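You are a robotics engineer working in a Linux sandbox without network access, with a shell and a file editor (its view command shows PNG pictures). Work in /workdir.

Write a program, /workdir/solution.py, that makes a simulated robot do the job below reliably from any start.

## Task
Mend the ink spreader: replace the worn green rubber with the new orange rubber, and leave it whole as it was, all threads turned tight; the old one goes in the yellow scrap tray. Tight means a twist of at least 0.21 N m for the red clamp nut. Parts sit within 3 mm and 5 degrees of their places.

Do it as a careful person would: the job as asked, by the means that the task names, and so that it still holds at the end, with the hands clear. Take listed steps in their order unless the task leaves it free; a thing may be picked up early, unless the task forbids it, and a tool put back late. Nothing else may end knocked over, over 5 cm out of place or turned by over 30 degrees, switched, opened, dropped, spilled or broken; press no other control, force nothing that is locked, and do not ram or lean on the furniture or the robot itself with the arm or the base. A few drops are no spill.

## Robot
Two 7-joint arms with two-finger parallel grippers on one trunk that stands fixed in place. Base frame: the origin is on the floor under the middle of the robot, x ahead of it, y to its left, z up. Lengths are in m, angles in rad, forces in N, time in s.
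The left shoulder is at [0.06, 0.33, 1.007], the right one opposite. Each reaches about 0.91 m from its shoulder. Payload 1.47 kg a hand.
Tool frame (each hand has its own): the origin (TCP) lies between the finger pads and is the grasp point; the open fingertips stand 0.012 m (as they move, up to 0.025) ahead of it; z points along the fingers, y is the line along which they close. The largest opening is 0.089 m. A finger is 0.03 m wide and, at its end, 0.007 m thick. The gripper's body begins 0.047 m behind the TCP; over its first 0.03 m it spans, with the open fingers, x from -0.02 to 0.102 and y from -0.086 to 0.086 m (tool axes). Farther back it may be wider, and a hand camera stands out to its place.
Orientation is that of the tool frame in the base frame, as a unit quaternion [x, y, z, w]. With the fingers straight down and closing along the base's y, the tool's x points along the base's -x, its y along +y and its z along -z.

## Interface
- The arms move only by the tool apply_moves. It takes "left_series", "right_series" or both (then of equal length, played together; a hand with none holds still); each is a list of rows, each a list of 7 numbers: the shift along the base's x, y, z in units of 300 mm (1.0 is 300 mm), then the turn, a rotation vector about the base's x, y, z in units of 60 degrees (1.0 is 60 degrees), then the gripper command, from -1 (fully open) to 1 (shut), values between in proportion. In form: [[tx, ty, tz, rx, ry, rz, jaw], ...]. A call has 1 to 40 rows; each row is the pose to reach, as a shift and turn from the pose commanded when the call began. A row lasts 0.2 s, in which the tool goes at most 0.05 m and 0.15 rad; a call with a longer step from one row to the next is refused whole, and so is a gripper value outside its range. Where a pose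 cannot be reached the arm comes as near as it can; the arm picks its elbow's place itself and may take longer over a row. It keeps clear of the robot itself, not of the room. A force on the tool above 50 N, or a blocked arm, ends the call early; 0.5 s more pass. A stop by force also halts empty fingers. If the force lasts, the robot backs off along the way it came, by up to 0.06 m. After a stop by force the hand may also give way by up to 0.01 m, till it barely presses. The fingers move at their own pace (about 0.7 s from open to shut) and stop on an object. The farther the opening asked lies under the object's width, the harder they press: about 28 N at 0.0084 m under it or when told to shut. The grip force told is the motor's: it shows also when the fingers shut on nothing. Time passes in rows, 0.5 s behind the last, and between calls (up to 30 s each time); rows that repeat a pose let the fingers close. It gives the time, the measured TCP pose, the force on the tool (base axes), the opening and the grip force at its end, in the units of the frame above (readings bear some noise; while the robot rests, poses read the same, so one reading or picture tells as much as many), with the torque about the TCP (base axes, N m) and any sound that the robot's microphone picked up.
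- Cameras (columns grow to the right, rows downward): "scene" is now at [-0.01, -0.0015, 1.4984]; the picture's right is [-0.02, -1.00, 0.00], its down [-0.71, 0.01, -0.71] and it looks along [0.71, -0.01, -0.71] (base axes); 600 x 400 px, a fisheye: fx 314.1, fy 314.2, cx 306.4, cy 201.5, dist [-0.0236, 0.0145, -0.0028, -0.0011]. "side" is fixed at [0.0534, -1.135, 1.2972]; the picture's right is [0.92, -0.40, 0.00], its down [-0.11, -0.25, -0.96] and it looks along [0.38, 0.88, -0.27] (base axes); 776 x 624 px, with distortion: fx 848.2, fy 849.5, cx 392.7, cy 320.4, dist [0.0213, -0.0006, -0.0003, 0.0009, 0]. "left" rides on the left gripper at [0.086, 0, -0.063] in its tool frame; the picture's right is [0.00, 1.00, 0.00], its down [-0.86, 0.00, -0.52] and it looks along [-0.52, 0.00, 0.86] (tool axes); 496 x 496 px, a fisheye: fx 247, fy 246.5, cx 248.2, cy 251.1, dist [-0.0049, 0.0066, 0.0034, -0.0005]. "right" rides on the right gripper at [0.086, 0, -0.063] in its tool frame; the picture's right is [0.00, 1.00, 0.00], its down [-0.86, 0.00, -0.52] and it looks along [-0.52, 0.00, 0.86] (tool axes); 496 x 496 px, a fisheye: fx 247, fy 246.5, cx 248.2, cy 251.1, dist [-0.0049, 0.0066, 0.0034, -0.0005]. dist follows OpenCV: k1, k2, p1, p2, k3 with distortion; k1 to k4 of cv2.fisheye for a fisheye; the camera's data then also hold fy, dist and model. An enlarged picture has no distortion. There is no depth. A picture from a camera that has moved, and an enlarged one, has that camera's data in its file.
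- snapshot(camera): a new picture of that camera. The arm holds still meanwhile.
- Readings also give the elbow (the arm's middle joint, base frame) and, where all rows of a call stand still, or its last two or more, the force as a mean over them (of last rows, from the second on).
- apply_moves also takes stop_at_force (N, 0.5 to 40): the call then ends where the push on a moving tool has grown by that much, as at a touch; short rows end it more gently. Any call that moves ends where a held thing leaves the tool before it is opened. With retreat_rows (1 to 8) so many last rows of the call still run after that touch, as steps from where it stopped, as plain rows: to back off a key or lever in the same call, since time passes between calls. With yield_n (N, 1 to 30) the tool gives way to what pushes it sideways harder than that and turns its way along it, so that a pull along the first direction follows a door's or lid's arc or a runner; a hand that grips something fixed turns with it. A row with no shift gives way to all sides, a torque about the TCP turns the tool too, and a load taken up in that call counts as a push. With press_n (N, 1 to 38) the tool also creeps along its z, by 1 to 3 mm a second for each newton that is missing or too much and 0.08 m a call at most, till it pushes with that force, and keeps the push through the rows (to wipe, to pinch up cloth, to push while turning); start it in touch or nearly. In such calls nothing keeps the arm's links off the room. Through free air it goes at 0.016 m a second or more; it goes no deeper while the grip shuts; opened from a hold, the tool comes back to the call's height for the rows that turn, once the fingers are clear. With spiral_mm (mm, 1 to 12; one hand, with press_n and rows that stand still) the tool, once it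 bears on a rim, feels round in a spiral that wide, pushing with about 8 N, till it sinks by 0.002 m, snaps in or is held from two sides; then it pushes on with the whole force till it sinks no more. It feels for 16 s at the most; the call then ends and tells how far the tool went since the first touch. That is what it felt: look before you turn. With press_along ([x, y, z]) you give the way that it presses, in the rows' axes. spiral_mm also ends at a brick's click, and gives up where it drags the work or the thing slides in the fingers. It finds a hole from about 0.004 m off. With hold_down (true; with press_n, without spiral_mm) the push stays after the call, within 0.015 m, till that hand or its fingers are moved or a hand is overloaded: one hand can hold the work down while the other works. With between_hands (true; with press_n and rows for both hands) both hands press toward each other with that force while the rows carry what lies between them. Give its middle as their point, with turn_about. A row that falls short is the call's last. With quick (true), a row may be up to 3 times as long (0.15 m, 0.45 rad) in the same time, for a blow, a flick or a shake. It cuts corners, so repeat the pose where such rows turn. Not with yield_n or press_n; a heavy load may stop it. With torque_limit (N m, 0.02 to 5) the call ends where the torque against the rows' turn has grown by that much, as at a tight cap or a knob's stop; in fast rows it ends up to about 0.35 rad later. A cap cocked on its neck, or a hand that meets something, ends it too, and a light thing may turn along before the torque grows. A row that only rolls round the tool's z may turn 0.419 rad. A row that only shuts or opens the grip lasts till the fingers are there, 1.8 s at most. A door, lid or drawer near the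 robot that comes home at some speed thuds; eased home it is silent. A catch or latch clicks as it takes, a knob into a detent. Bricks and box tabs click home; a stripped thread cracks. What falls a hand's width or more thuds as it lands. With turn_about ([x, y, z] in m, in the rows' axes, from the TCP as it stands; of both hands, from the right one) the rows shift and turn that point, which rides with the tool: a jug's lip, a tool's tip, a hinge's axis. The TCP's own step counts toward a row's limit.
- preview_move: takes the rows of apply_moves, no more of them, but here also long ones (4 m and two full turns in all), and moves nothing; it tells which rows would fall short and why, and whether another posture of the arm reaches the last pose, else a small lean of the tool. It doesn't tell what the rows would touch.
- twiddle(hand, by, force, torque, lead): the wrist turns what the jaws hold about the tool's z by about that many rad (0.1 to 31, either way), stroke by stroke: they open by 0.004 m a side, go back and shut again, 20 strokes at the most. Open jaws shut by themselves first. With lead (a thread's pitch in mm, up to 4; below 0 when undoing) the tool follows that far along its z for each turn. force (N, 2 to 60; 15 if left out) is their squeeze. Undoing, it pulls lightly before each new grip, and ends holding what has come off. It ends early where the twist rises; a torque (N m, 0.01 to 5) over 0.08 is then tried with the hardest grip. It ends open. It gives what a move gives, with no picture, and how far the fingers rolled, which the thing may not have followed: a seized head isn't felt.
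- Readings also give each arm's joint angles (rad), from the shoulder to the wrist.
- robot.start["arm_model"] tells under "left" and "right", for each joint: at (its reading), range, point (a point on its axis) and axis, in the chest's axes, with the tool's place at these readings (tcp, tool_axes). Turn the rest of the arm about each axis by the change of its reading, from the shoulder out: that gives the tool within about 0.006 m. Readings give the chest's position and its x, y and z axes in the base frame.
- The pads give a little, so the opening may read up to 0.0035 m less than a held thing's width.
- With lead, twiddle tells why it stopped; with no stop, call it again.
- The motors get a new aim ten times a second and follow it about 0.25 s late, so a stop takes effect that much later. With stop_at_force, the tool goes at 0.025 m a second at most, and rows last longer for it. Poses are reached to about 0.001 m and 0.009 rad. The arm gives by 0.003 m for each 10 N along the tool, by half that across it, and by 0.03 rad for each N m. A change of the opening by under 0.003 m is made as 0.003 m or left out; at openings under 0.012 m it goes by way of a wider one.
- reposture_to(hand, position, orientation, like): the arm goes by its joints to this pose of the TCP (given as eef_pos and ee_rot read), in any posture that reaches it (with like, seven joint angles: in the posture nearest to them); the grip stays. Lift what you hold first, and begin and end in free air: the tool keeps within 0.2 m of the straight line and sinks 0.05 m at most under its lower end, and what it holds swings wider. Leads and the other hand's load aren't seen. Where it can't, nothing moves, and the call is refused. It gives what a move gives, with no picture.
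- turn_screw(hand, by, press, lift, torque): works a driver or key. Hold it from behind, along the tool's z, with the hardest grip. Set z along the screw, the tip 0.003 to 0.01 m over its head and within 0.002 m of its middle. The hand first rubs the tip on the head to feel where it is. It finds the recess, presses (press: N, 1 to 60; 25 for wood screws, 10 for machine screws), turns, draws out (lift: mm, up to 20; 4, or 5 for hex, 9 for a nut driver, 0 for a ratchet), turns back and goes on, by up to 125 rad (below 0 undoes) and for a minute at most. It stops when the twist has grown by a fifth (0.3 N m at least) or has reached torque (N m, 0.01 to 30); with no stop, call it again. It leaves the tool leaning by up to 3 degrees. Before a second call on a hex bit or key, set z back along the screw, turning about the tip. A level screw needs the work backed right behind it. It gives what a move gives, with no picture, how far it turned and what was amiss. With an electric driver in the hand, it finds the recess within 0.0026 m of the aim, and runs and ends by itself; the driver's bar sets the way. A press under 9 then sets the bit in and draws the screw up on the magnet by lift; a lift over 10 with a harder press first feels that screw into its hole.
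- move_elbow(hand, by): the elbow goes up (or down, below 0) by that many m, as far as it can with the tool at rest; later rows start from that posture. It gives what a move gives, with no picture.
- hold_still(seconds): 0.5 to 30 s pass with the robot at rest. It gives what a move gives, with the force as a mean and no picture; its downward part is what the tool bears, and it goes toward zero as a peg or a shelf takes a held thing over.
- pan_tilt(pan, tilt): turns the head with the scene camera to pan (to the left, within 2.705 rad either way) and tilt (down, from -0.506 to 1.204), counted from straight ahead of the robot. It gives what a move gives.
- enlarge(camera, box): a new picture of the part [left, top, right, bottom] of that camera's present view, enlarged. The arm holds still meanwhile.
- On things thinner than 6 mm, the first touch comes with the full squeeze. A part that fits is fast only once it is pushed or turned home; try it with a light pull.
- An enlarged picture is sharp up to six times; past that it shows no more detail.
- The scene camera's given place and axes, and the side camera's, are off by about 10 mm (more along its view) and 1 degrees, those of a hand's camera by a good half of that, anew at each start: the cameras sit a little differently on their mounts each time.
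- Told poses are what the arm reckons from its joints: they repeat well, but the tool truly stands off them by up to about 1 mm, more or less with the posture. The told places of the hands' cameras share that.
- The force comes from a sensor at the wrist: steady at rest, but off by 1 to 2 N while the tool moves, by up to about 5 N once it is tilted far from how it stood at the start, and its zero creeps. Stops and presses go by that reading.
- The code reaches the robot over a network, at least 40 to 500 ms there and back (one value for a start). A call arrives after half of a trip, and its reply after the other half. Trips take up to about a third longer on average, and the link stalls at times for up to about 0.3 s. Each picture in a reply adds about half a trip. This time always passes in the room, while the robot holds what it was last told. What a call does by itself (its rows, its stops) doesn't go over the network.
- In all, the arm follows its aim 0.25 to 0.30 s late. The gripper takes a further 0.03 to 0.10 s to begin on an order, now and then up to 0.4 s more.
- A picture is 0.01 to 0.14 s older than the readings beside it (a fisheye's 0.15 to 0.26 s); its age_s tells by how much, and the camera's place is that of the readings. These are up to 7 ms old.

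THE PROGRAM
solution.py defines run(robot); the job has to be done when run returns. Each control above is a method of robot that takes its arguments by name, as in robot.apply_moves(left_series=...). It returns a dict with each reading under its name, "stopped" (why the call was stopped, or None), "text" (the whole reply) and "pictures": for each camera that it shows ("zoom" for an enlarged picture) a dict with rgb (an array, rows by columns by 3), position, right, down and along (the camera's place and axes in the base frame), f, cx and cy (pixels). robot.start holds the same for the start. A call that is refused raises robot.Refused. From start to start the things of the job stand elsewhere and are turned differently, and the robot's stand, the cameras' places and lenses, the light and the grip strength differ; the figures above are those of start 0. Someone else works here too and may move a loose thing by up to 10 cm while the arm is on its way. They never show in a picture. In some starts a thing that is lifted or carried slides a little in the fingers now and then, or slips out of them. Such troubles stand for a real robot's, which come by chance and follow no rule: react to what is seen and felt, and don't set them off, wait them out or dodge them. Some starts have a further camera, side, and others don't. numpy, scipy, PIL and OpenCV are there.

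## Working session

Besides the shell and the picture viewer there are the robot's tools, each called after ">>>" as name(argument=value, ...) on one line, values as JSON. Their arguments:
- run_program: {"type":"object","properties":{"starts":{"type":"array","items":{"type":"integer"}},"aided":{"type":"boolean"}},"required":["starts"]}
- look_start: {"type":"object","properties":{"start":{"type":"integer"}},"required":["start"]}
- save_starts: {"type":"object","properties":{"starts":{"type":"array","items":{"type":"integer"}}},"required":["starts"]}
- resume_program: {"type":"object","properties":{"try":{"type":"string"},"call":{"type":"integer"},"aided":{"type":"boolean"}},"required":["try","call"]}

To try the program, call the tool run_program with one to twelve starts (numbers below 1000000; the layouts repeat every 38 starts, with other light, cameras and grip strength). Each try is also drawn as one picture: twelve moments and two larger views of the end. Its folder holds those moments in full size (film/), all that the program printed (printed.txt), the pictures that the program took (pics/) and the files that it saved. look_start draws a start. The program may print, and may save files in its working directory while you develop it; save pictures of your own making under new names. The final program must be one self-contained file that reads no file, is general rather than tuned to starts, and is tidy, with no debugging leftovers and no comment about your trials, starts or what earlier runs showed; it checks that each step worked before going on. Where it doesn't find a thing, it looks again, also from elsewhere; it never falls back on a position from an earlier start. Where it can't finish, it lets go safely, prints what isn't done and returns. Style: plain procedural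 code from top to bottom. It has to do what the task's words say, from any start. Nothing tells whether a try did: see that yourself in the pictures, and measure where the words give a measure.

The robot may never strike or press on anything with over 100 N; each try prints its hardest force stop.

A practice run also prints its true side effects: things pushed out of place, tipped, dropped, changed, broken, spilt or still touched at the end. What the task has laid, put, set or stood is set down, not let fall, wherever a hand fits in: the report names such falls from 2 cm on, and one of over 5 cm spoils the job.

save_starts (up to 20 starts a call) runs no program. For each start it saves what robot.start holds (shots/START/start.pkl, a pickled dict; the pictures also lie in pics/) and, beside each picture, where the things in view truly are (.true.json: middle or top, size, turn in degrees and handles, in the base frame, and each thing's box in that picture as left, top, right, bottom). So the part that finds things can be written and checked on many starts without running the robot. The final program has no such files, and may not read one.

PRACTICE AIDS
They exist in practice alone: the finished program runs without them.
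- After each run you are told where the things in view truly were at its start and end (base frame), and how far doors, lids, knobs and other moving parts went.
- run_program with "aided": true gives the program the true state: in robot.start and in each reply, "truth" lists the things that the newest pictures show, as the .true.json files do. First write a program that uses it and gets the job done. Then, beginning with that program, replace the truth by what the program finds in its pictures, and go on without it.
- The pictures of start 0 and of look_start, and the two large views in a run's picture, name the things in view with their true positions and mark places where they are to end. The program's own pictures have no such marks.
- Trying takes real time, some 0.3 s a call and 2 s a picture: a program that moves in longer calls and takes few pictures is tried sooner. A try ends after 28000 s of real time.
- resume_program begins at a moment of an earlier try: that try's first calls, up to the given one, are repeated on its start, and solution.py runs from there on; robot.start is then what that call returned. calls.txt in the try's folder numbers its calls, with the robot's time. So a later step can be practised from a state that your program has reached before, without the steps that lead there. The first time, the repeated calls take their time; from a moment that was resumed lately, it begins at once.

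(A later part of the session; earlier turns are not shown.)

>>> run_program(starts=[783,785,786,787,788,790,791,793,795,796,761,771], aided=true)

```text
start 783: the program ran to its end; ended at 807 s after 541 calls; force stops 0; side effects: none; picture: runs/024_start783/film.png
truly, at the start (base frame, m): spreader holder middle [0.703, 0.042, 0.868], turned -113.0 degrees; new orange rubber middle [0.662, 0.323, 0.87], turned -99.0 degrees; clamp bar middle [0.669, 0.057, 0.871], turned -113.0 degrees; red clamp nut middle [0.697, 0.123, 0.881], turned -113.0 degrees; red clamp nut middle [0.641, -0.01, 0.881], turned -113.0 degrees; worn green rubber middle [0.661, 0.06, 0.862], turned -113.0 degrees; scrap top [0.656, -0.241, 0.854], turned -86.0 degrees; yellow scrap tray middle [0.656, -0.241, 0.862], turned -86.0 degrees
truly, at the end (base frame, m): spreader holder middle [0.702, 0.042, 0.868], turned -113.0 degrees; new orange rubber middle [0.661, 0.06, 0.862], turned -113.0 degrees; clamp bar middle [0.668, 0.057, 0.871], turned -113.0 degrees; red clamp nut middle [0.697, 0.123, 0.881], turned 83.0 degrees; red clamp nut middle [0.64, -0.009, 0.881], turned -130.0 degrees; worn green rubber middle [0.655, -0.242, 0.858], turned -85.0 degrees; scrap top [0.656, -0.241, 0.854], turned -86.0 degrees; first near wing screw middle [0.488, -0.596, 0.875], turned to 0.0 degrees (shut 0.0, open 180.0); rubber stock board middle [0.662, 0.323, 0.858], turned -99.0 degrees; first near register stop middle [0.492, -0.596, 0.843], slid to 0.0 (shut -0.04, open 0.04); yellow scrap tray middle [0.656, -0.241, 0.862], turned -86.0 degrees; front panel of the first station middle [0.727, -0.582, 0.85], its own corners [[0.688, -0.425, 0.85], [0.684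, -0.725, 0.85], [0.79, -0.749, 0.85], [0.802, -0.431, 0.85]], 100% lying open
truly, parts that move: first near wing screw turns from 0 (shut) to 180 (open) degrees: 0 at the start, 0 to 0 on the way, 0 at the end; first near register stop slides from -40 (shut) to 40 (open) mm: 0 at the start, 0 to 0 on the way, 0 at the end
The left nut resists with 0.46 N m.
The right nut resists with 0.34 N m.
The left nut resists with 0.51 N m.
The spreader is mended.

start 785: the program ran to its end; ended at 422 s after 260 calls; force stops 0; side effects: none; picture: runs/024_start785/film.png
truly, at the start (base frame, m): spreader holder middle [0.537, 0.073, 0.868], turned -93.0 degrees; new orange rubber middle [0.533, 0.378, 0.87], turned -105.0 degrees; clamp bar middle [0.501, 0.075, 0.871], turned -93.0 degrees; red clamp nut middle [0.505, 0.147, 0.881], turned -93.0 degrees; red clamp nut middle [0.497, 0.003, 0.881], turned -93.0 degrees; worn green rubber middle [0.492, 0.076, 0.862], turned -93.0 degrees; scrap top [0.567, -0.198, 0.854], turned -86.0 degrees; rubber stock board middle [0.533, 0.378, 0.858], turned -105.0 degrees; yellow scrap tray middle [0.567, -0.198, 0.862], turned -86.0 degrees
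truly, at the end (base frame, m): spreader holder middle [0.511, 0.07, 0.868], turned -111.0 degrees; new orange rubber middle [0.533, 0.378, 0.87], turned -105.0 degrees; clamp bar middle [0.504, 0.071, 0.876], turned -107.0 degrees; red clamp nut middle [0.564, 0.159, 0.856], turned 168.0 degrees; red clamp nut middle [0.556, -0.012, 0.856], turned -70.0 degrees; worn green rubber middle [0.468, 0.086, 0.862], turned -111.0 degrees; scrap top [0.567, -0.198, 0.854], turned -86.0 degrees; rubber stock board middle [0.533, 0.378, 0.858], turned -105.0 degrees; first near wing screw middle [0.388, -0.546, 0.875], turned to 0.0 degrees (shut 0.0, open 180.0); first near register stop middle [0.392, -0.546, 0.843], slid to 0.0 (shut -0.04, open 0.04); yellow scrap tray middle [0.567, -0.198, 0.862], turned -86.0 degrees; front panel of the first station middle [0.627, -0.532, 0.85], its own corners [[0.588, -0.375, 0.85], [0.584, -0.675, 0.85], [0.69, -0.699, 0.85], [0.702, -0.381, 0.85]], 100% lying open; middle panel of the first station middle [0.789, -0.547, 0.85], its own corners [[0.75, -0.392, 0.85], [0.747, -0.69, 0.85], [0.851, -0.71, 0.85], [0.864, -0.4, 0.85]], 100% lying open
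truly, parts that move: first near wing screw turns from 0 (shut) to 180 (open) degrees: 0 at the start, 0 to 0 on the way, 0 at the end; first near register stop slides from -40 (shut) to 40 (open) mm: 0 at the start, 0 to 0 on the way, 0 at the end
Trouble: the clamp bar slipped from the fingers.
Trouble: something is in the way of the fingers at the clamp bar.
Trouble: something is in the way of the fingers at the clamp bar.
Trouble: something is in the way of the fingers at the clamp bar.
Trouble: something is in the way of the fingers at the clamp bar.
Trouble: something is in the way of the fingers at the clamp bar.
Trouble: something is in the way of the fingers at the clamp bar.
Trouble: something is in the way of the fingers at the clamp bar.
Not done: take the clamp bar off; put the worn rubber in the scrap tray; put the new rubber on; put the clamp bar on; put the left nut on; put the right nut on; tighten the nuts; slide the spreader back; see that the spreader is whole.

start 786: the program ran to its end; ended at 934 s after 545 calls; force stops 0; side effects: none; picture: runs/024_start786/film.png
truly, at the start (base frame, m): spreader holder middle [0.623, -0.061, 0.868], turned -107.0 degrees; new orange rubber middle [0.593, 0.231, 0.87], turned -97.0 degrees; clamp bar middle [0.588, -0.051, 0.871], turned -107.0 degrees; red clamp nut middle [0.609, 0.018, 0.881], turned -107.0 degrees; red clamp nut middle [0.568, -0.12, 0.881], turned -107.0 degrees; worn green rubber middle [0.58, -0.048, 0.862], turned -107.0 degrees; scrap top [0.603, -0.343, 0.854], turned -84.0 degrees; rubber stock board middle [0.593, 0.231, 0.858], turned -97.0 degrees
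truly, at the end (base frame, m): spreader holder middle [0.623, -0.061, 0.868], turned -107.0 degrees; new orange rubber middle [0.58, -0.047, 0.862], turned -107.0 degrees; clamp bar middle [0.588, -0.05, 0.871], turned -107.0 degrees; red clamp nut middle [0.609, 0.019, 0.881], turned 111.0 degrees; red clamp nut middle [0.567, -0.119, 0.881], turned -113.0 degrees; worn green rubber middle [0.602, -0.343, 0.858], turned -85.0 degrees; scrap top [0.603, -0.343, 0.854], turned -84.0 degrees; yellow scrap tray middle [0.603, -0.343, 0.862], turned -84.0 degrees; rubber stock board middle [0.593, 0.231, 0.858], turned -97.0 degrees; first near wing screw middle [0.438, -0.696, 0.875], turned to 0.0 degrees (shut 0.0, open 180.0); first near register stop middle [0.443, -0.696, 0.843], slid to 0.0 (shut -0.04, open 0.04); small squeegee middle [0.787, 0.57, 0.884], turned -90.0 degrees; front panel of the first station middle [0.677, -0.682, 0.85], its own corners [[0.638, -0.524, 0.85], [0.634, -0.825, 0.85], [0.74, -0.849, 0.85], [0.752, -0.53, 0.85]], 100% lying open
truly, parts that move: first near wing screw turns from 0 (shut) to 180 (open) degrees: 0 at the start, 0 to 0 on the way, 0 at the end; first near register stop slides from -40 (shut) to 40 (open) mm: 0 at the start, 0 to 0 on the way, 0 at the end
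The left nut resists with 0.40 N m.
The right nut resists with 0.43 N m.
The left nut resists with 0.40 N m.
The spreader is mended.

start 787: the program ran to its end; ended at 812 s after 527 calls; force stops 0; side effects: none; picture: runs/024_start787/film.png
truly, at the start (base frame, m): spreader holder middle [0.671, 0.004, 0.868], turned -88.0 degrees; new orange rubber middle [0.655, 0.272, 0.87], turned -94.0 degrees; clamp bar middle [0.634, 0.003, 0.871], turned -88.0 degrees; red clamp nut middle [0.632, 0.075, 0.881], turned -88.0 degrees; red clamp nut middle [0.636, -0.069, 0.881], turned -88.0 degrees; worn green rubber middle [0.625, 0.003, 0.862], turned -88.0 degrees; scrap top [0.667, -0.285, 0.854], turned -90.0 degrees; rubber stock board middle [0.655, 0.272, 0.858], turned -94.0 degrees
truly, at the end (base frame, m): spreader holder middle [0.665, 0.005, 0.868], turned -89.0 degrees; new orange rubber middle [0.619, 0.004, 0.862], turned -89.0 degrees; clamp bar middle [0.628, 0.004, 0.871], turned -89.0 degrees; red clamp nut middle [0.627, 0.076, 0.881], turned 100.0 degrees; red clamp nut middle [0.63, -0.068, 0.881], turned -110.0 degrees; worn green rubber middle [0.668, -0.287, 0.858], turned -90.0 degrees; scrap top [0.667, -0.285, 0.854], turned -90.0 degrees; rubber stock board middle [0.656, 0.272, 0.858], turned -94.0 degrees; yellow scrap tray middle [0.667, -0.285, 0.862], turned -90.0 degrees; first near wing screw middle [0.488, -0.646, 0.875], turned to 0.0 degrees (shut 0.0, open 180.0); first near register stop middle [0.492, -0.646, 0.843], slid to 0.0 (shut -0.04, open 0.04); front panel of the first station middle [0.727, -0.632, 0.85], its own corners [[0.688, -0.475, 0.85], [0.684, -0.775, 0.85], [0.79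, -0.799, 0.85], [0.802, -0.481, 0.85]], 100% lying open
truly, parts that move: first near wing screw turns from 0 (shut) to 180 (open) degrees: 0 at the start, 0 to 0 on the way, 0 at the end; first near register stop slides from -40 (shut) to 40 (open) mm: 0 at the start, 0 to 0 on the way, 0 at the end
The left nut resists with 0.36 N m.
The right nut resists with 0.38 N m.
The left nut resists with 0.40 N m.
The spreader is mended.

start 788: the program ran to its end; ended at 762 s after 518 calls; force stops 0; side effects: none; picture: runs/024_start788/film.png
truly, at the start (base frame, m): spreader holder middle [0.639, 0.0, 0.868], turned -74.0 degrees; new orange rubber middle [0.616, 0.274, 0.87], turned -99.0 degrees; clamp bar middle [0.604, -0.01, 0.871], turned -74.0 degrees; red clamp nut middle [0.585, 0.059, 0.881], turned -74.0 degrees; red clamp nut middle [0.623, -0.079, 0.881], turned -74.0 degrees; worn green rubber middle [0.595, -0.012, 0.862], turned -74.0 degrees; scrap top [0.599, -0.301, 0.854], turned -87.0 degrees; rubber stock board middle [0.616, 0.274, 0.858], turned -99.0 degrees; yellow scrap tray middle [0.599, -0.301, 0.862], turned -87.0 degrees
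truly, at the end (base frame, m): spreader holder middle [0.632, -0.003, 0.868], turned -78.0 degrees; new orange rubber middle [0.587, -0.012, 0.862], turned -78.0 degrees; clamp bar middle [0.596, -0.01, 0.871], turned -78.0 degrees; red clamp nut middle [0.581, 0.061, 0.881], turned 151.0 degrees; red clamp nut middle [0.61, -0.081, 0.881], turned -56.0 degrees; worn green rubber middle [0.597, -0.302, 0.858], turned -87.0 degrees; scrap top [0.599, -0.301, 0.854], turned -87.0 degrees; yellow scrap tray middle [0.599, -0.301, 0.862], turned -87.0 degrees; rubber stock board middle [0.616, 0.274, 0.858], turned -99.0 degrees; first near wing screw middle [0.438, -0.646, 0.875], turned to 0.0 degrees (shut 0.0, open 180.0); first near register stop middle [0.442, -0.646, 0.843], slid to 0.0 (shut -0.04, open 0.04); front panel of the first station middle [0.677, -0.632, 0.85], its own corners [[0.638, -0.475, 0.85], [0.634, -0.775, 0.85], [0.74, -0.799, 0.85], [0.752, -0.481, 0.85]], 100% lying open
truly, parts that move: first near wing screw turns from 0 (shut) to 180 (open) degrees: 0 at the start, 0 to 0 on the way, 0 at the end; first near register stop slides from -40 (shut) to 40 (open) mm: 0 at the start, 0 to 0 on the way, 0 at the end
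The left nut resists with 0.34 N m.
The right nut resists with 0.39 N m.
The left nut resists with 0.41 N m.
The spreader is mended.

start 790: the program ran to its end; ended at 921 s after 535 calls; force stops 0; side effects: none; picture: runs/024_start790/film.png
truly, at the start (base frame, m): spreader holder middle [0.531, -0.014, 0.868], turned -82.0 degrees; new orange rubber middle [0.537, 0.284, 0.87], turned -85.0 degrees; clamp bar middle [0.495, -0.019, 0.871], turned -82.0 degrees; red clamp nut middle [0.485, 0.052, 0.881], turned -82.0 degrees; red clamp nut middle [0.505, -0.09, 0.881], turned -82.0 degrees; worn green rubber middle [0.486, -0.02, 0.862], turned -82.0 degrees; scrap top [0.57, -0.295, 0.854], turned -90.0 degrees; rubber stock board middle [0.537, 0.284, 0.858], turned -85.0 degrees; yellow scrap tray middle [0.57, -0.295, 0.862], turned -90.0 degrees
truly, at the end (base frame, m): spreader holder middle [0.529, -0.012, 0.868], turned -82.0 degrees; new orange rubber middle [0.485, -0.018, 0.862], turned -82.0 degrees; clamp bar middle [0.493, -0.017, 0.871], turned -82.0 degrees; red clamp nut middle [0.484, 0.055, 0.881], turned 134.0 degrees; red clamp nut middle [0.503, -0.088, 0.881], turned -92.0 degrees; worn green rubber middle [0.569, -0.297, 0.858], turned -90.0 degrees; scrap top [0.57, -0.295, 0.854], turned -90.0 degrees; rubber stock board middle [0.537, 0.284, 0.858], turned -85.0 degrees; yellow scrap tray middle [0.57, -0.295, 0.862], turned -90.0 degrees; first near wing screw middle [0.388, -0.646, 0.875], turned to 0.0 degrees (shut 0.0, open 180.0); first near register stop middle [0.392, -0.646, 0.843], slid to 0.0 (shut -0.04, open 0.04); front panel of the first station middle [0.627, -0.632, 0.85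], its own corners [[0.588, -0.475, 0.85], [0.584, -0.775, 0.85], [0.69, -0.799, 0.85], [0.702, -0.481, 0.85]], 100% lying open; small squeegee middle [0.737, 0.62, 0.884], turned -90.0 degrees
truly, parts that move: first near wing screw turns from 0 (shut) to 180 (open) degrees: 0 at the start, 0 to 0 on the way, 0 at the end; first near register stop slides from -40 (shut) to 40 (open) mm: 0 at the start, 0 to 0 on the way, 0 at the end
The left nut resists with 0.43 N m.
The right nut resists with 0.42 N m.
The left nut resists with 0.35 N m.
The spreader is mended.

start 791: the program ran to its end; ended at 791 s after 525 calls; force stops 0; side effects: none; picture: runs/024_start791/film.png
truly, at the start (base frame, m): spreader holder middle [0.592, -0.001, 0.868], turned -67.0 degrees; new orange rubber middle [0.533, 0.279, 0.87], turned -87.0 degrees; clamp bar middle [0.558, -0.015, 0.871], turned -67.0 degrees; red clamp nut middle [0.53, 0.051, 0.881], turned -67.0 degrees; red clamp nut middle [0.586, -0.082, 0.881], turned -67.0 degrees; worn green rubber middle [0.55, -0.019, 0.862], turned -67.0 degrees; scrap top [0.539, -0.295, 0.854], turned -94.0 degrees; rubber stock board middle [0.533, 0.279, 0.858], turned -87.0 degrees; yellow scrap tray middle [0.539, -0.295, 0.862], turned -94.0 degrees
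truly, at the end (base frame, m): spreader holder middle [0.587, 0.002, 0.868], turned -66.0 degrees; new orange rubber middle [0.546, -0.017, 0.862], turned -66.0 degrees; clamp bar middle [0.554, -0.013, 0.871], turned -66.0 degrees; red clamp nut middle [0.524, 0.052, 0.881], turned -180.0 degrees; red clamp nut middle [0.583, -0.079, 0.881], turned -48.0 degrees; worn green rubber middle [0.538, -0.295, 0.858], turned -95.0 degrees; scrap top [0.539, -0.295, 0.854], turned -94.0 degrees; yellow scrap tray middle [0.539, -0.295, 0.862], turned -94.0 degrees; rubber stock board middle [0.533, 0.279, 0.858], turned -87.0 degrees; first near wing screw middle [0.388, -0.646, 0.875], turned to 0.0 degrees (shut 0.0, open 180.0); first near register stop middle [0.392, -0.646, 0.843], slid to 0.0 (shut -0.04, open 0.04); front panel of the first station middle [0.627, -0.632, 0.85], its own corners [[0.588, -0.475, 0.85], [0.584, -0.775, 0.85], [0.69, -0.799, 0.85], [0.702, -0.481, 0.85]], 100% lying open; small squeegee middle [0.737, 0.62, 0.884], turned -90.0 degrees
truly, parts that move: first near wing screw turns from 0 (shut) to 180 (open) degrees: 0 at the start, 0 to 0 on the way, 0 at the end; first near register stop slides from -40 (shut) to 40 (open) mm: 0 at the start, 0 to 0 on the way, 0 at the end
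The left nut resists with 0.34 N m.
The right nut resists with 0.44 N m.
The left nut resists with 0.45 N m.
The spreader is mended.

start 793: the program ran to its end; ended at 903 s after 570 calls; force stops 0; side effects: none; picture: runs/024_start793/film.png
truly, at the start (base frame, m): spreader holder middle [0.527, 0.096, 0.868], turned -95.0 degrees; new orange rubber middle [0.547, 0.376, 0.87], turned -86.0 degrees; clamp bar middle [0.491, 0.099, 0.871], turned -95.0 degrees; red clamp nut middle [0.497, 0.171, 0.881], turned -95.0 degrees; red clamp nut middle [0.485, 0.028, 0.881], turned -95.0 degrees; worn green rubber middle [0.482, 0.1, 0.862], turned -95.0 degrees; scrap top [0.558, -0.195, 0.854], turned -88.0 degrees; yellow scrap tray middle [0.558, -0.195, 0.862], turned -88.0 degrees; rubber stock board middle [0.547, 0.376, 0.858], turned -86.0 degrees
truly, at the end (base frame, m): spreader holder middle [0.525, 0.093, 0.868], turned -97.0 degrees; new orange rubber middle [0.48, 0.099, 0.862], turned -97.0 degrees; clamp bar middle [0.488, 0.098, 0.871], turned -97.0 degrees; red clamp nut middle [0.497, 0.169, 0.881], turned 106.0 degrees; red clamp nut middle [0.48, 0.026, 0.881], turned -123.0 degrees; worn green rubber middle [0.558, -0.197, 0.858], turned -87.0 degrees; scrap top [0.558, -0.195, 0.854], turned -88.0 degrees; rubber stock board middle [0.547, 0.376, 0.858], turned -86.0 degrees; first near wing screw middle [0.388, -0.546, 0.875], turned to 0.0 degrees (shut 0.0, open 180.0); first near register stop middle [0.393, -0.546, 0.843], slid to 0.0 (shut -0.04, open 0.04); yellow scrap tray middle [0.558, -0.195, 0.862], turned -88.0 degrees; front panel of the first station middle [0.627, -0.532, 0.85], its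 own corners [[0.588, -0.374, 0.85], [0.584, -0.675, 0.85], [0.69, -0.699, 0.85], [0.702, -0.38, 0.85]], 100% lying open; middle panel of the first station middle [0.79, -0.547, 0.85], its own corners [[0.75, -0.391, 0.85], [0.747, -0.69, 0.85], [0.851, -0.71, 0.85], [0.864, -0.4, 0.85]], 100% lying open
truly, parts that move: first near wing screw turns from 0 (shut) to 180 (open) degrees: 0 at the start, 0 to 0 on the way, 0 at the end; first near register stop slides from -40 (shut) to 40 (open) mm: 0 at the start, 0 to 0 on the way, 0 at the end
The left nut resists with 0.37 N m.
The right nut resists with 0.39 N m.
The left nut resists with 0.37 N m.
The spreader is mended.

start 795: the program ran to its end; ended at 832 s after 543 calls; force stops 0; side effects: none; picture: runs/024_start795/film.png
truly, at the start (base frame, m): spreader holder middle [0.639, -0.054, 0.868], turned -110.0 degrees; new orange rubber middle [0.572, 0.233, 0.87], turned -86.0 degrees; clamp bar middle [0.605, -0.041, 0.871], turned -110.0 degrees; red clamp nut middle [0.63, 0.026, 0.881], turned -110.0 degrees; red clamp nut middle [0.58, -0.109, 0.881], turned -110.0 degrees; worn green rubber middle [0.597, -0.038, 0.862], turned -110.0 degrees; scrap top [0.568, -0.35, 0.854], turned -77.0 degrees; rubber stock board middle [0.572, 0.233, 0.858], turned -86.0 degrees; yellow scrap tray middle [0.568, -0.35, 0.862], turned -77.0 degrees
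truly, at the end (base frame, m): spreader holder middle [0.638, -0.054, 0.868], turned -111.0 degrees; new orange rubber middle [0.596, -0.038, 0.862], turned -110.0 degrees; clamp bar middle [0.604, -0.041, 0.871], turned -111.0 degrees; red clamp nut middle [0.629, 0.026, 0.881], turned 112.0 degrees; red clamp nut middle [0.578, -0.109, 0.881], turned -111.0 degrees; worn green rubber middle [0.567, -0.351, 0.858], turned -77.0 degrees; scrap top [0.568, -0.35, 0.854], turned -77.0 degrees; yellow scrap tray middle [0.568, -0.35, 0.862], turned -77.0 degrees; rubber stock board middle [0.571, 0.232, 0.858], turned -86.0 degrees; first near wing screw middle [0.388, -0.696, 0.875], turned to 0.0 degrees (shut 0.0, open 180.0); first near register stop middle [0.392, -0.696, 0.843], slid to 0.0 (shut -0.04, open 0.04); small squeegee middle [0.737, 0.57, 0.884], turned -90.0 degrees; front panel of the first station middle [0.627, -0.682, 0.85], its own corners [[0.588, -0.525, 0.85], [0.584, -0.825, 0.85], [0.69, -0.849, 0.85], [0.702, -0.531, 0.85]], 100% lying open
truly, parts that move: first near wing screw turns from 0 (shut) to 180 (open) degrees: 0 at the start, 0 to 0 on the way, 0 at the end; first near register stop slides from -40 (shut) to 40 (open) mm: 0 at the start, 0 to 0 on the way, 0 at the end
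The left nut resists with 0.36 N m.
The right nut resists with 0.38 N m.
The left nut resists with 0.42 N m.
The spreader is mended.

start 796: the program ran to its end; ended at 807 s after 547 calls; force stops 0; side effects: none; picture: runs/024_start796/film.png
truly, at the start (base frame, m): spreader holder middle [0.591, -0.018, 0.868], turned -71.0 degrees; new orange rubber middle [0.554, 0.281, 0.87], turned -94.0 degrees; clamp bar middle [0.556, -0.03, 0.871], turned -71.0 degrees; red clamp nut middle [0.532, 0.038, 0.881], turned -71.0 degrees; red clamp nut middle [0.58, -0.098, 0.881], turned -71.0 degrees; worn green rubber middle [0.548, -0.033, 0.862], turned -71.0 degrees; scrap top [0.552, -0.3, 0.854], turned -90.0 degrees; yellow scrap tray middle [0.552, -0.3, 0.862], turned -90.0 degrees; rubber stock board middle [0.554, 0.281, 0.858], turned -94.0 degrees
truly, at the end (base frame, m): spreader holder middle [0.581, -0.017, 0.868], turned -68.0 degrees; new orange rubber middle [0.539, -0.033, 0.862], turned -68.0 degrees; clamp bar middle [0.548, -0.03, 0.871], turned -68.0 degrees; red clamp nut middle [0.521, 0.037, 0.881], turned 167.0 degrees; red clamp nut middle [0.574, -0.097, 0.881], turned -53.0 degrees; worn green rubber middle [0.549, -0.301, 0.858], turned -90.0 degrees; scrap top [0.552, -0.3, 0.854], turned -90.0 degrees; yellow scrap tray middle [0.552, -0.3, 0.862], turned -90.0 degrees; rubber stock board middle [0.554, 0.281, 0.858], turned -94.0 degrees; first near wing screw middle [0.388, -0.646, 0.875], turned to 0.0 degrees (shut 0.0, open 180.0); first near register stop middle [0.392, -0.646, 0.843], slid to 0.0 (shut -0.04, open 0.04); front panel of the first station middle [0.627, -0.632, 0.85], its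 own corners [[0.588, -0.475, 0.85], [0.584, -0.775, 0.85], [0.69, -0.799, 0.85], [0.702, -0.481, 0.85]], 100% lying open; small squeegee middle [0.737, 0.62, 0.884], turned -90.0 degrees
truly, parts that move: first near wing screw turns from 0 (shut) to 180 (open) degrees: 0 at the start, 0 to 0 on the way, 0 at the end; first near register stop slides from -40 (shut) to 40 (open) mm: 0 at the start, 0 to 0 on the way, 0 at the end
Trouble: the clamp bar slipped from the fingers.
The left nut resists with 0.42 N m.
The right nut resists with 0.40 N m.
The left nut resists with 0.37 N m.
The spreader is mended.

start 761: the program ran to its end; ended at 855 s after 535 calls; force stops 0; side effects: none; picture: runs/024_start761/film.png
truly, at the start (base frame, m): spreader holder middle [0.657, 0.029, 0.868], turned -121.0 degrees; new orange rubber middle [0.612, 0.339, 0.87], turned -103.0 degrees; clamp bar middle [0.626, 0.047, 0.871], turned -121.0 degrees; red clamp nut middle [0.662, 0.109, 0.881], turned -121.0 degrees; red clamp nut middle [0.589, -0.015, 0.881], turned -121.0 degrees; worn green rubber middle [0.618, 0.052, 0.862], turned -121.0 degrees; scrap top [0.602, -0.25, 0.854], turned -90.0 degrees; yellow scrap tray middle [0.602, -0.25, 0.862], turned -90.0 degrees; rubber stock board middle [0.612, 0.339, 0.858], turned -103.0 degrees
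truly, at the end (base frame, m): spreader holder middle [0.656, 0.03, 0.868], turned -120.0 degrees; new orange rubber middle [0.617, 0.052, 0.862], turned -120.0 degrees; clamp bar middle [0.624, 0.048, 0.871], turned -120.0 degrees; red clamp nut middle [0.66, 0.11, 0.881], turned 88.0 degrees; red clamp nut middle [0.589, -0.015, 0.881], turned -141.0 degrees; worn green rubber middle [0.601, -0.252, 0.858], turned -91.0 degrees; scrap top [0.602, -0.25, 0.854], turned -90.0 degrees; rubber stock board middle [0.612, 0.339, 0.858], turned -103.0 degrees; yellow scrap tray middle [0.602, -0.25, 0.862], turned -90.0 degrees; first near wing screw middle [0.438, -0.596, 0.875], turned to 0.0 degrees (shut 0.0, open 180.0); first near register stop middle [0.442, -0.596, 0.843], slid to 0.0 (shut -0.04, open 0.04); front panel of the first station middle [0.677, -0.582, 0.85], its own corners [[0.638, -0.425, 0.85], [0.634, -0.725, 0.85], [0.74, -0.749, 0.85], [0.752, -0.431, 0.85]], 100% lying open
truly, parts that move: first near wing screw turns from 0 (shut) to 180 (open) degrees: 0 at the start, 0 to 0 on the way, 0 at the end; first near register stop slides from -40 (shut) to 40 (open) mm: 0 at the start, 0 to 0 on the way, 0 at the end
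The left nut resists with 0.35 N m.
The right nut resists with 0.36 N m.
The left nut resists with 0.40 N m.
The spreader is mended.

start 771: the program ran to its end; ended at 925 s after 537 calls; force stops 0; side effects: none; picture: runs/024_start771/film.png
truly, at the start (base frame, m): spreader holder middle [0.668, -0.072, 0.868], turned -86.0 degrees; new orange rubber middle [0.608, 0.238, 0.87], turned -89.0 degrees; clamp bar middle [0.632, -0.075, 0.871], turned -86.0 degrees; red clamp nut middle [0.627, -0.003, 0.881], turned -86.0 degrees; red clamp nut middle [0.636, -0.146, 0.881], turned -86.0 degrees; worn green rubber middle [0.623, -0.075, 0.862], turned -86.0 degrees; scrap top [0.591, -0.345, 0.854], turned -89.0 degrees; rubber stock board middle [0.608, 0.238, 0.858], turned -89.0 degrees; yellow scrap tray middle [0.591, -0.345, 0.862], turned -89.0 degrees
truly, at the end (base frame, m): spreader holder middle [0.667, -0.072, 0.868], turned -86.0 degrees; new orange rubber middle [0.622, -0.074, 0.862], turned -86.0 degrees; clamp bar middle [0.63, -0.074, 0.871], turned -86.0 degrees; red clamp nut middle [0.626, -0.003, 0.881], turned 132.0 degrees; red clamp nut middle [0.635, -0.146, 0.881], turned -82.0 degrees; worn green rubber middle [0.59, -0.346, 0.858], turned -89.0 degrees; scrap top [0.591, -0.345, 0.854], turned -89.0 degrees; yellow scrap tray middle [0.591, -0.345, 0.862], turned -89.0 degrees; rubber stock board middle [0.607, 0.238, 0.858], turned -89.0 degrees; first near wing screw middle [0.438, -0.696, 0.875], turned to 0.0 degrees (shut 0.0, open 180.0); first near register stop middle [0.443, -0.696, 0.843], slid to 0.0 (shut -0.04, open 0.04); small squeegee middle [0.787, 0.57, 0.884], turned -90.0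 degrees; front panel of the first station middle [0.677, -0.682, 0.85], its own corners [[0.638, -0.524, 0.85], [0.634, -0.825, 0.85], [0.74, -0.849, 0.85], [0.752, -0.53, 0.85]], 100% lying open
truly, parts that move: first near wing screw turns from 0 (shut) to 180 (open) degrees: 0 at the start, 0 to 0 on the way, 0 at the end; first near register stop slides from -40 (shut) to 40 (open) mm: 0 at the start, 0 to 0 on the way, 0 at the end
The left nut resists with 0.37 N m.
The right nut resists with 0.35 N m.
The left nut resists with 0.44 N m.
The spreader is mended.
```

```bash
cd /workdir && cat lg.sh && grep -n 'STEP take the clamp bar off' runs/024_start785/log.txt && awk '/STEP take the clamp bar off/{f=1} f' runs/024_start785/log.txt | cut -c1-260 | head -70; grep -h '## gains' runs/024_*/log.txt | tr '\n' ' '; grep '## holder' runs/024_start761/log.txt | cut -c1-120 | head -30
```

```text
#!/bin/bash
# lg.sh run from to : compact log
awk -v a=$2 -v b=$3 '/^[0-9]/{n=$1} n>=a && n<=b' runs/$1/log.txt | sed 's/apply //; s/look<look<//; s/ g=[0-9.]*//; s/: the force on the tool changed.*//' | cut -c1-${4:-190}
203:## STEP take the clamp bar off 167 289.7000
## STEP take the clamp bar off 167 289.7000
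168 apply travel<locate_holder<take_bar_off r t=290.5 p=[0.5564, -0.0122, 0.945] yaw=-91.9 pit=-0.0 F=[-0.4, 0.1, 0.1] T=[-0.01, -0.06, 0.02] w=0.0458 g=0.0 q=[0.7, 0.4, -0.1, 1.5, 0.1, 1.2, -1.0]
169 apply travel<locate_holder<take_bar_off r t=292.0 p=[0.4981, 0.0348, 0.9748] yaw=-91.9 pit=-0.0 F=[-0.3, 0.1, 0.2] T=[-0.01, -0.04, 0.01] w=0.0648 g=0.0 q=[0.8, 0.3, -0.1, 1.6, 0.0, 1.2, -0.9]
170 snaps look<look<locate_holder pic27
      truth: holder [0.536, 0.074, 0.868] -93/0; bar [0.5, 0.075, 0.871] -93/0; nut [0.556, -0.012, 0.856] -70/0; old [0.491, 0.076, 0.862] -93/0
## holder [ 0.5007  0.0764 -0.0698] 0.8688 [ 0.5     0.075  -0.0508] [1.     0.7639 1.     1.     0.7083 0.5417]
171 apply travel<locate_strip<take_strip r t=295.1 p=[0.4974, 0.035, 0.9797] yaw=-92.5 pit=-0.0 F=[-0.4, 0.2, 0.1] T=[-0.02, -0.06, 0.01] w=0.0648 g=0.0 q=[0.8, 0.3, -0.1, 1.6, 0.0, 1.2, -0.9]
172 snaps look<look<locate_strip pic28
## see the clamp bar 0.8199 [ 0.4998  0.0749 -0.0503  0.8745  0.0002] [1.     0.7639 1.     1.     0.625  0.75  ]
173 apply travel<take_hold<take_strip r t=296.9 p=[0.4952, 0.0072, 0.9232] yaw=-92.5 pit=-0.0 F=[-0.2, 0.3, 0.1] T=[-0.04, -0.03, 0.01] w=0.0399 g=0.0 q=[0.7, 0.3, -0.1, 1.8, 0.0, 1.1, -0.9]
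174 hold_ rest<take_hold<take_strip r t=298.0 p=[0.4953, 0.0073, 0.9234] yaw=-92.5 pit=-0.0 F=[-0.3, 0.2, 0.1] T=[-0.02, -0.04, 0.02] w=0.0399 g=0.1 q=[0.7, 0.3, -0.1, 1.8, 0.0, 1.1, -0.9]
175 apply take_hold<take_strip<take_bar_off r t=300.1 p=[0.4955, 0.0072, 0.8933] yaw=-92.5 pit=-0.0 F=[-0.3, 0.0, 0.2] T=[0.01, -0.04, 0.01] w=0.0399 g=0.1 q=[0.7, 0.3, -0.1, 1.8, 0.0, 1.0, -0.9]
176 apply set_jaws<take_hold<take_strip r t=301.1 p=[0.4958, 0.0071, 0.8938] yaw=-92.6 pit=-0.0 F=[0.6, 0.4, 0.8] T=[0.07, -0.07, -0.02] w=0.0259 g=27.8 q=[0.7, 0.3, -0.1, 1.8, 0.0, 1.0, -0.9]
177 snaps look<look<grip_shift pic29
      truth: bar [0.499, 0.075, 0.871] -93/0; old [0.49, 0.076, 0.862] -93/0
## grip [ 3.0619 -0.264  -6.6806  2.9627  1.6368] [0.75   0.5972    nan 1.        nan 0.7083]
178 apply take_strip<take_bar_off r t=302.4 p=[0.4953, 0.0071, 0.9003] yaw=-92.4 pit=-0.2 F=[-0.7, 0.1, -1.1] T=[-0.09, -0.08, 0.02] w=0.0259 g=28.0 q=[0.7, 0.3, -0.1, 1.8, 0.0, 1.0, -0.9]
179 hold_ rest<pull<take_strip r t=303.5 p=[0.4956, 0.0074, 0.9003] yaw=-92.4 pit=-0.2 F=[-0.6, 0.3, -1.2] T=[-0.12, -0.08, 0.01] w=0.0259 g=27.3 q=[0.7, 0.3, -0.1, 1.8, 0.0, 1.0, -0.9]
180 apply take_strip<take_bar_off r t=305.4 p=[0.4958, 0.0069, 0.9221] yaw=-92.4 pit=-0.2 F=[-0.3, 0.2, -1.1] T=[-0.11, -0.05, 0.01] w=0.0259 g=28.2 q=[0.7, 0.3, -0.1, 1.8, 0.0, 1.1, -0.9]
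181 hold_ rest<pull<take_strip r t=306.5 p=[0.4957, 0.0069, 0.9218] yaw=-92.4 pit=-0.2 F=[-0.2, 0.2, -1.0] T=[-0.1, -0.04, 0.01] w=0.0259 g=28.4 q=[0.7, 0.3, -0.1, 1.8, 0.0, 1.1, -0.9]
182 snaps look<look<grip_shift pic30
      truth: holder [0.536, 0.073, 0.868] -93/0; bar [0.499, 0.075, 0.899] -93/0
## grip [ 1.4144 -0.3759 -6.3944  0.9271  0.2211] [0.7639 0.7639    nan 1.        nan 0.875 ]
183 apply carry_strip<take_strip<take_bar_off r t=308.0 p=[0.4956, 0.0078, 0.9224] yaw=-91.9 pit=0.2 F=[-0.4, 0.1, -1.5] T=[-0.08, -0.05, 0.01] w=0.0259 g=27.8 q=[0.7, 0.3, -0.1, 1.8, 0.0, 1.1, -0.9]
184 apply carry_strip<set_strip_down<take_bar_off r t=309.2 p=[0.5556, 0.0052, 0.9222] yaw=-91.9 pit=-0.1 F=[-0.4, 0.3, 0.3] T=[-0.01, -0.05, 0.02] w=0.0 g=22.6 q=[0.7, 0.5, -0.1, 1.5, 0.1, 1.1, -1.0] !! stopped in row 4 (right hand): the held thing left the t
## PRINT Trouble: the clamp bar slipped from the fingers.
185 apply set_jaws<release<let_go r t=310.5 p=[0.5558, 0.0053, 0.9223] yaw=-91.9 pit=-0.2 F=[-0.5, 0.3, 0.2] T=[-0.03, -0.07, 0.02] w=0.0161 g=0.0 q=[0.7, 0.5, -0.1, 1.5, 0.1, 1.1, -1.0]
186 apply release<let_go r t=311.4 p=[0.5548, 0.0048, 0.9397] yaw=-91.9 pit=-0.3 F=[-0.4, -0.1, -0.5] T=[0.03, -0.07, 0.01] w=0.0161 g=0.0 q=[0.7, 0.5, -0.1, 1.5, 0.1, 1.2, -1.0]
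187 apply travel<stand_by r t=312.2 p=[0.5549, 0.0049, 0.9451] yaw=-91.9 pit=-0.2 F=[-0.7, 0.0, 0.2] T=[0.02, -0.11, 0.01] w=0.0161 g=0.0 q=[0.7, 0.5, -0.1, 1.5, 0.1, 1.2, -1.0]
188 apply travel<stand_by r t=315.1 p=[0.4396, -0.3704, 1.0299] yaw=179.9 pit=0.1 F=[-0.3, 0.2, 0.1] T=[0.0, -0.04, 0.01] w=0.0161 g=0.0 q=[0.4, -0.4, -0.4, 2.2, -0.2, 1.3, 0.0]
189 apply travel<locate_strip<take_strip r t=318.1 p=[0.557, 0.0331, 0.979] yaw=-92.8 pit=0.0 F=[-0.6, 0.3, 0.0] T=[-0.04, -0.09, 0.0] w=0.0655 g=0.0 q=[0.7, 0.5, -0.1, 1.3, 0.1, 1.3, -0.9]
190 snaps look<look<locate_strip pic31
      truth: bar [0.528, 0.072, 0.876] -89/0
## see the clamp bar 0.5261 [ 0.5349  0.0657 -0.0992  0.8744 -0.    ] [0.5    0.5556 0.6944 1.     0.5    0.2917]
## see the clamp bar 0.8410 [ 0.528   0.0719  0.005   0.8789 -0.0057] [1.     0.9722 1.     1.     0.9583 0.9583]
191 apply travel<locate_strip<take_strip r t=321.0 p=[0.5275, 0.032, 0.9837] yaw=-89.8 pit=-0.2 F=[-0.1, 0.1, -0.2] T=[-0.01, -0.01, 0.02] w=0.0655 g=0.0 q=[0.7, 0.4, -0.1, 1.4, 0.0, 1.3, -0.9]
192 snaps look<look<locate_strip pic32
## see the clamp bar 0.8963 [ 0.5276  0.0712  0.0039  0.8788 -0.0001] [1.     1.     1.     0.9444 0.8333 1.    ]
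193 apply travel<take_hold<take_strip r t=322.8 p=[0.5276, 0.003, 0.9277] yaw=-89.8 pit=-0.2 F=[-0.3, 0.0, 0.1] T=[0.02, -0.04, 0.02] w=0.0395 g=0.0 q=[0.7, 0.4, -0.1, 1.7, 0.0, 1.1, -1.0]
194 hold_ rest<take_hold<take_strip r t=323.9 p=[0.5276, 0.0031, 0.9279] yaw=-89.8 pit=-0.1 F=[-0.4, 0.1, 0.2] T=[0.0, -0.05, 0.01] w=0.0395 g=0.0 q=[0.7, 0.4, -0.1, 1.7, 0.0, 1.1, -1.0]
195 apply take_hold<take_strip<take_bar_off r t=326.2 p=[0.5276, 0.0032, 0.9037] yaw=-89.8 pit=-0.2 F=[-0.8, -0.1, 0.8] T=[0.0, -0.05, 0.03] w=0.0395 g=0.3 q=[0.7, 0.4, -0.1, 1.7, 0.0, 1.1, -1.0] !! stopped in row 7 (right hand): the force on the tool changed 
196 apply take_hold<take_strip<take_bar_off r t=327.4 p=[0.5278, 0.0031, 0.9037] yaw=-89.8 pit=-0.2 F=[-0.4, -0.1, 0.8] T=[0.01, -0.01, 0.02] w=0.0395 g=0.1 q=[0.7, 0.4, -0.1, 1.7, 0.0, 1.1, -1.0] !! stopped in row 2 (right hand): the force on the tool changed
## PRINT Trouble: something is in the way of the fingers at the clamp bar.
197 apply set_jaws<release<let_go r t=328.2 p=[0.528, 0.003, 0.9038] yaw=-89.9 pit=0.3 F=[0.8, 0.3, -0.3] T=[-0.01, -0.04, 0.0] w=0.0556 g=0.1 q=[0.7, 0.4, -0.1, 1.7, 0.0, 1.0, -1.0]
198 apply release<let_go r t=329.0 p=[0.5269, 0.0029, 0.9398] yaw=-89.8 pit=0.3 F=[-0.4, -0.2, 0.2] T=[0.04, -0.06, 0.01] w=0.0556 g=0.1 q=[0.7, 0.4, -0.1, 1.6, 0.0, 1.1, -1.0]
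199 apply travel<stand_by r t=329.9 p=[0.5271, 0.0027, 0.9447] yaw=-89.8 pit=0.3 F=[-0.4, -0.1, 0.3] T=[0.03, -0.06, 0.01] w=0.0556 g=0.0 q=[0.7, 0.4, -0.1, 1.6, 0.0, 1.1, -1.0]
200 apply travel<stand_by r t=332.7 p=[0.4391, -0.37, 1.0302] yaw=-179.8 pit=0.3 F=[-0.3, 0.2, 0.2] T=[0.0, -0.04, 0.01] w=0.0556 g=0.0 q=[0.3, -0.4, -0.4, 2.2, -0.1, 1.3, 0.0]
201 apply travel<locate_strip<take_strip r t=335.7 p=[0.5274, 0.0315, 0.9835] yaw=-89.6 pit=-0.1 F=[-0.7, 0.3, 0.1] T=[-0.01, -0.11, 0.01] w=0.0655 g=0.0 q=[0.7, 0.4, -0.0, 1.5, 0.0, 1.3, -0.9]
202 snaps look<look<locate_strip pic33
      truth: holder [0.532, 0.072, 0.868] -96/0; bar [0.524, 0.071, 0.876] -92/0; old [0.486, 0.077, 0.862] -96/0
## see the clamp bar 0.8743 [ 0.5236  0.0711 -0.0463  0.8788 -0.0003] [0.9167 1.     1.     1.     1.     1.    ]
203 apply travel<take_hold<take_strip r t=337.5 p=[0.5201, 0.0028, 0.9277] yaw=-92.8 pit=0.4 F=[-0.3, 0.4, 0.3] T=[-0.04, -0.04, 0.0] w=0.0395 g=0.0 q=[0.7, 0.4, -0.1, 1.7, 0.0, 1.1, -0.9]
204 hold_ rest<take_hold<take_strip r t=338.7 p=[0.5202, 0.0029, 0.9277] yaw=-92.8 pit=0.4 F=[-0.2, 0.4, 0.3] T=[-0.04, -0.04, 0.01] w=0.0395 g=0.0 q=[0.7, 0.4, -0.1, 1.7, 0.0, 1.1, -0.9]
205 apply take_hold<take_strip<take_bar_off r t=340.9 p=[0.5206, 0.003, 0.9035] yaw=-92.8 pit=0.4 F=[-0.4, -0.4, 0.7] T=[0.06, -0.02, 0.01] w=0.0395 g=0.2 q=[0.7, 0.4, -0.1, 1.7, 0.0, 1.0, -0.9] !! stopped in row 7 (right hand): the force on the tool changed b
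206 apply take_hold<take_strip<take_bar_off r t=342.1 p=[0.5207, 0.003, 0.9035] yaw=-92.8 pit=0.3 F=[-0.5, 0.0, 0.6] T=[0.0, -0.02, 0.01] w=0.0395 g=0.2 q=[0.7, 0.4, -0.1, 1.7, 0.0, 1.0, -0.9] !! stopped in row 2 (right hand): the force on the tool changed by 
## PRINT Trouble: something is in the way of the fingers at the clamp bar.
207 apply set_jaws<release<let_go r t=343.4 p=[0.5205, 0.0029, 0.9037] yaw=-92.8 pit=-0.2 F=[0.9, -0.2, 0.6] T=[0.01, -0.07, 0.01] w=0.0553 g=0.1 q=[0.7, 0.4, -0.1, 1.7, 0.0, 1.0, -0.9]
208 apply release<let_go r t=344.3 p=[0.5198, 0.003, 0.9395] yaw=-92.6 pit=-0.2 F=[-0.7, 0.0, 0.0] T=[0.02, -0.09, 0.01] w=0.0556 g=0.1 q=[0.7, 0.3, -0.1, 1.7, 0.0, 1.1, -0.9]
209 apply travel<stand_by r t=345.1 p=[0.5201, 0.0034, 0.9447] yaw=-92.8 pit=-0.2 F=[-0.3, 0.1, 0.2] T=[0.02, -0.04, 0.01] w=0.0556 g=0.1 q=[0.7, 0.3, -0.1, 1.7, 0.0, 1.1, -0.9]
210 apply travel<stand_by r t=348.0 p=[0.4392, -0.3697, 1.0299] yaw=-179.9 pit=-0.0 F=[-0.2, 0.1, 0.2] T=[0.02, -0.03, 0.01] w=0.0556 g=0.0 q=[0.3, -0.4, -0.4, 2.2, -0.1, 1.3, 0.0]
211 apply travel<locate_strip<take_strip r t=351.0 p=[0.5212, 0.0316, 0.9837] yaw=-92.6 pit=0.0 F=[-0.2, 0.2, 0.2] T=[-0.01, -0.04, 0.02] w=0.0644 g=0.1 q=[0.7, 0.4, -0.0, 1.5, 0.0, 1.3, -0.9]
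212 snaps look<look<locate_strip pic34
      truth: holder [0.528, 0.071, 0.868] -99/0; bar [0.52, 0.07, 0.876] -95/0; old [0.483, 0.078, 0.862] -99/0
## see the clamp bar 0.8922 [ 0.5201  0.0706 -0.0944  0.8791 -0.0047] [0.9722 0.9583 1.     0.8056 1.     1.    ]
213 apply travel<take_hold<take_strip r t=352.8 p=[0.5135, 0.0033, 0.9291] yaw=-95.2 pit=-0.2 F=[-0.2, 0.2, 0.2] T=[-0.02, -0.04, 0.01] w=0.0395 g=0.1 q=[0.7, 0.3, -0.1, 1.7, 0.0, 1.1, -0.9]
214 hold_ rest<take_hold<take_strip r t=353.9 p=[0.5135, 0.0033, 0.9291] yaw=-95.2 pit=-0.2 F=[-0.2, 0.1, 0.3] T=[0.0, -0.03, 0.01] w=0.0395 g=0.1 q=[0.7, 0.3, -0.1, 1.7, 0.0, 1.1, -0.9]
215 apply take_hold<take_strip<take_bar_off r t=356.1 p=[0.5137, 0.0027, 0.904] yaw=-95.2 pit=-0.2 F=[-0.5, -0.1, 1.2] T=[0.0, 0.01, 0.01] w=0.0395 g=0.7 q=[0.7, 0.4, -0.1, 1.7, 0.0, 1.0, -0.9] !! stopped in row 7 (right hand): the force on the tool changed by
216 apply take_hold<take_strip<take_bar_off r t=357.3 p=[0.5138, 0.0027, 0.9041] yaw=-95.2 pit=-0.2 F=[-0.4, 0.0, 0.7] T=[-0.01, -0.01, 0.01] w=0.0395 g=0.3 q=[0.7, 0.4, -0.1, 1.8, 0.0, 1.0, -0.9] !! stopped in row 2 (right hand): the force on the tool changed
## PRINT Trouble: something is in the way of the fingers at the clamp bar.
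217 apply set_jaws<release<let_go r t=358.1 p=[0.5136, 0.0035, 0.9042] yaw=-95.2 pit=0.3 F=[0.4, -0.4, 0.4] T=[-0.01, -0.06, 0.03] w=0.0556 g=0.1 q=[0.7, 0.4, -0.1, 1.8, 0.0, 1.0, -0.9]
## gains [1.0659 1.     0.9274] ## gains [1.1425 1.     0.8915] ## gains [0.9584 1.     0.993 ] ## gains [1.0533 1.     0.9717] ## gains [0.9857 1.     1.0483] ## gains [0.9833 1.     1.0371] ## gains [0.9626 1.     1.0793] ## gains [1.0145 1.     1.0422] ## gains [1.023  1.     0.9534] ## gains [0.9604 1.     0.976 ] ## gains [0.993  1.     1.0512] ## gains [0.9542 1.     1.0549] ## gains [1.0418 1.     1.0125] ## gains [0.994  1.     1.0128] ## gains [1.0101 1.     0.9882] ## gains [0.9782 1.     1.0065] ## gains [0.9782 1.     1.0323] ## gains [0.9691 1.     1.0404] ## gains [0.9743 1.     1.076 ] ## gains [0.9438 1.     1.0828] ## gains [0.9664 1.     1.0853] ## gains [0.9545 1.     1.0617] ## gains [1.0146 1.     1.0056] ## gains [0.9687 1.     1.031 ] ## holder [ 0.6252  0.0487 -0.5236] 0.7339 [ 0.6251  0.0469 -0.5221] [0.8194 0.6944 1.     0.8889 0.3333 0.375 ]
## holder [ 0.6251  0.0484 -0.5236] 0.7366 [ 0.6249  0.0466 -0.5212] [0.8333 0.6667 1.     1.     0.2083 0.5417]
## holder [0.6051 0.0484 0.    ] 0.7420 [0.6049 0.0472 0.005 ] [0.8333 0.6389 1.     1.     0.25   0.4583]
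## holder [0.6049 0.0487 0.    ] 0.7397 [0.6049 0.0476 0.004 ] [0.8333 0.6667 1.     1.     0.25   0.2917]
## holder [0.6053 0.0474 0.    ] 0.7312 [ 0.6054  0.0494 -0.0144] [0.8056 0.7778 0.9167 1.     0.25   0.1667]
## holder [0.6054 0.0494 0.    ] 0.7438 [0.6047 0.0471 0.0034] [0.8472 0.5972 1.     1.     0.2917 0.4167]
## holder [0.6047 0.0486 0.    ] 0.7251 [ 0.6052  0.0493 -0.0122] [0.8056 0.8194 1.     1.     0.125  0.1667]
## holder [0.6037 0.0478 0.    ] 0.7806 [0.6045 0.0471 0.007 ] [0.8889 0.6528 1.     1.     0.625  0.5   ]
## holder [0.6015 0.0486 0.0349] 0.8841 [0.6011 0.0485 0.0285] [1.     0.8194 1.     0.9722 0.5833 0.5417]
## holder [0.5996 0.0485 0.    ] 0.8614 [0.6004 0.0496 0.0132] [1.     1.     1.     1.     0.4583 0.2083]
## holder [0.6003 0.048  0.    ] 0.8990 [0.6001 0.0493 0.0145] [1.     0.9861 1.     1.     0.75   0.625 ]
## holder [0.6001 0.0475 0.0349] 0.8701 [0.6004 0.0486 0.0237] [1.    1.    1.    1.    0.625 0.625]
## holder [0.6004 0.0471 0.0349] 0.8107 [0.599  0.046  0.0311] [0.9444 0.7778 1.     1.     0.2917 0.7083]
## holder [0.599  0.0475 0.    ] 0.7308 [0.599  0.0463 0.0082] [0.875  0.6806 1.     1.     0.2083 0.3333]
## holder [0.6005 0.0478 0.    ] 0.7383 [ 0.6005  0.0466 -0.0115] [0.8472 0.6389 1.     1.     0.3333 0.5   ]
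## holder [ 0.602   0.0481 -0.0349] 0.7306 [ 0.601   0.0484 -0.0261] [0.8333 0.8194 1.     1.     0.1667 0.1667]
## holder [0.601  0.0484 0.    ] 0.7398 [ 0.6004  0.0468 -0.0114] [0.875  0.75   1.     1.     0.1667 0.4583]
## holder [0.6004 0.0483 0.    ] 0.7351 [ 0.6005  0.0465 -0.0103] [0.8333 0.7222 1.     1.     0.375  0.5   ]
## holder [ 0.6251  0.0484 -0.4887] 0.7143 [ 0.6235  0.0475 -0.5094] [0.8611 0.7222 1.     1.     0.375  0.25  ]
## holder [ 0.625   0.049  -0.5236] 0.7131 [ 0.6234  0.0475 -0.51  ] [0.8333 0.6111 1.     0.9167 0.2917 0.5833]
```

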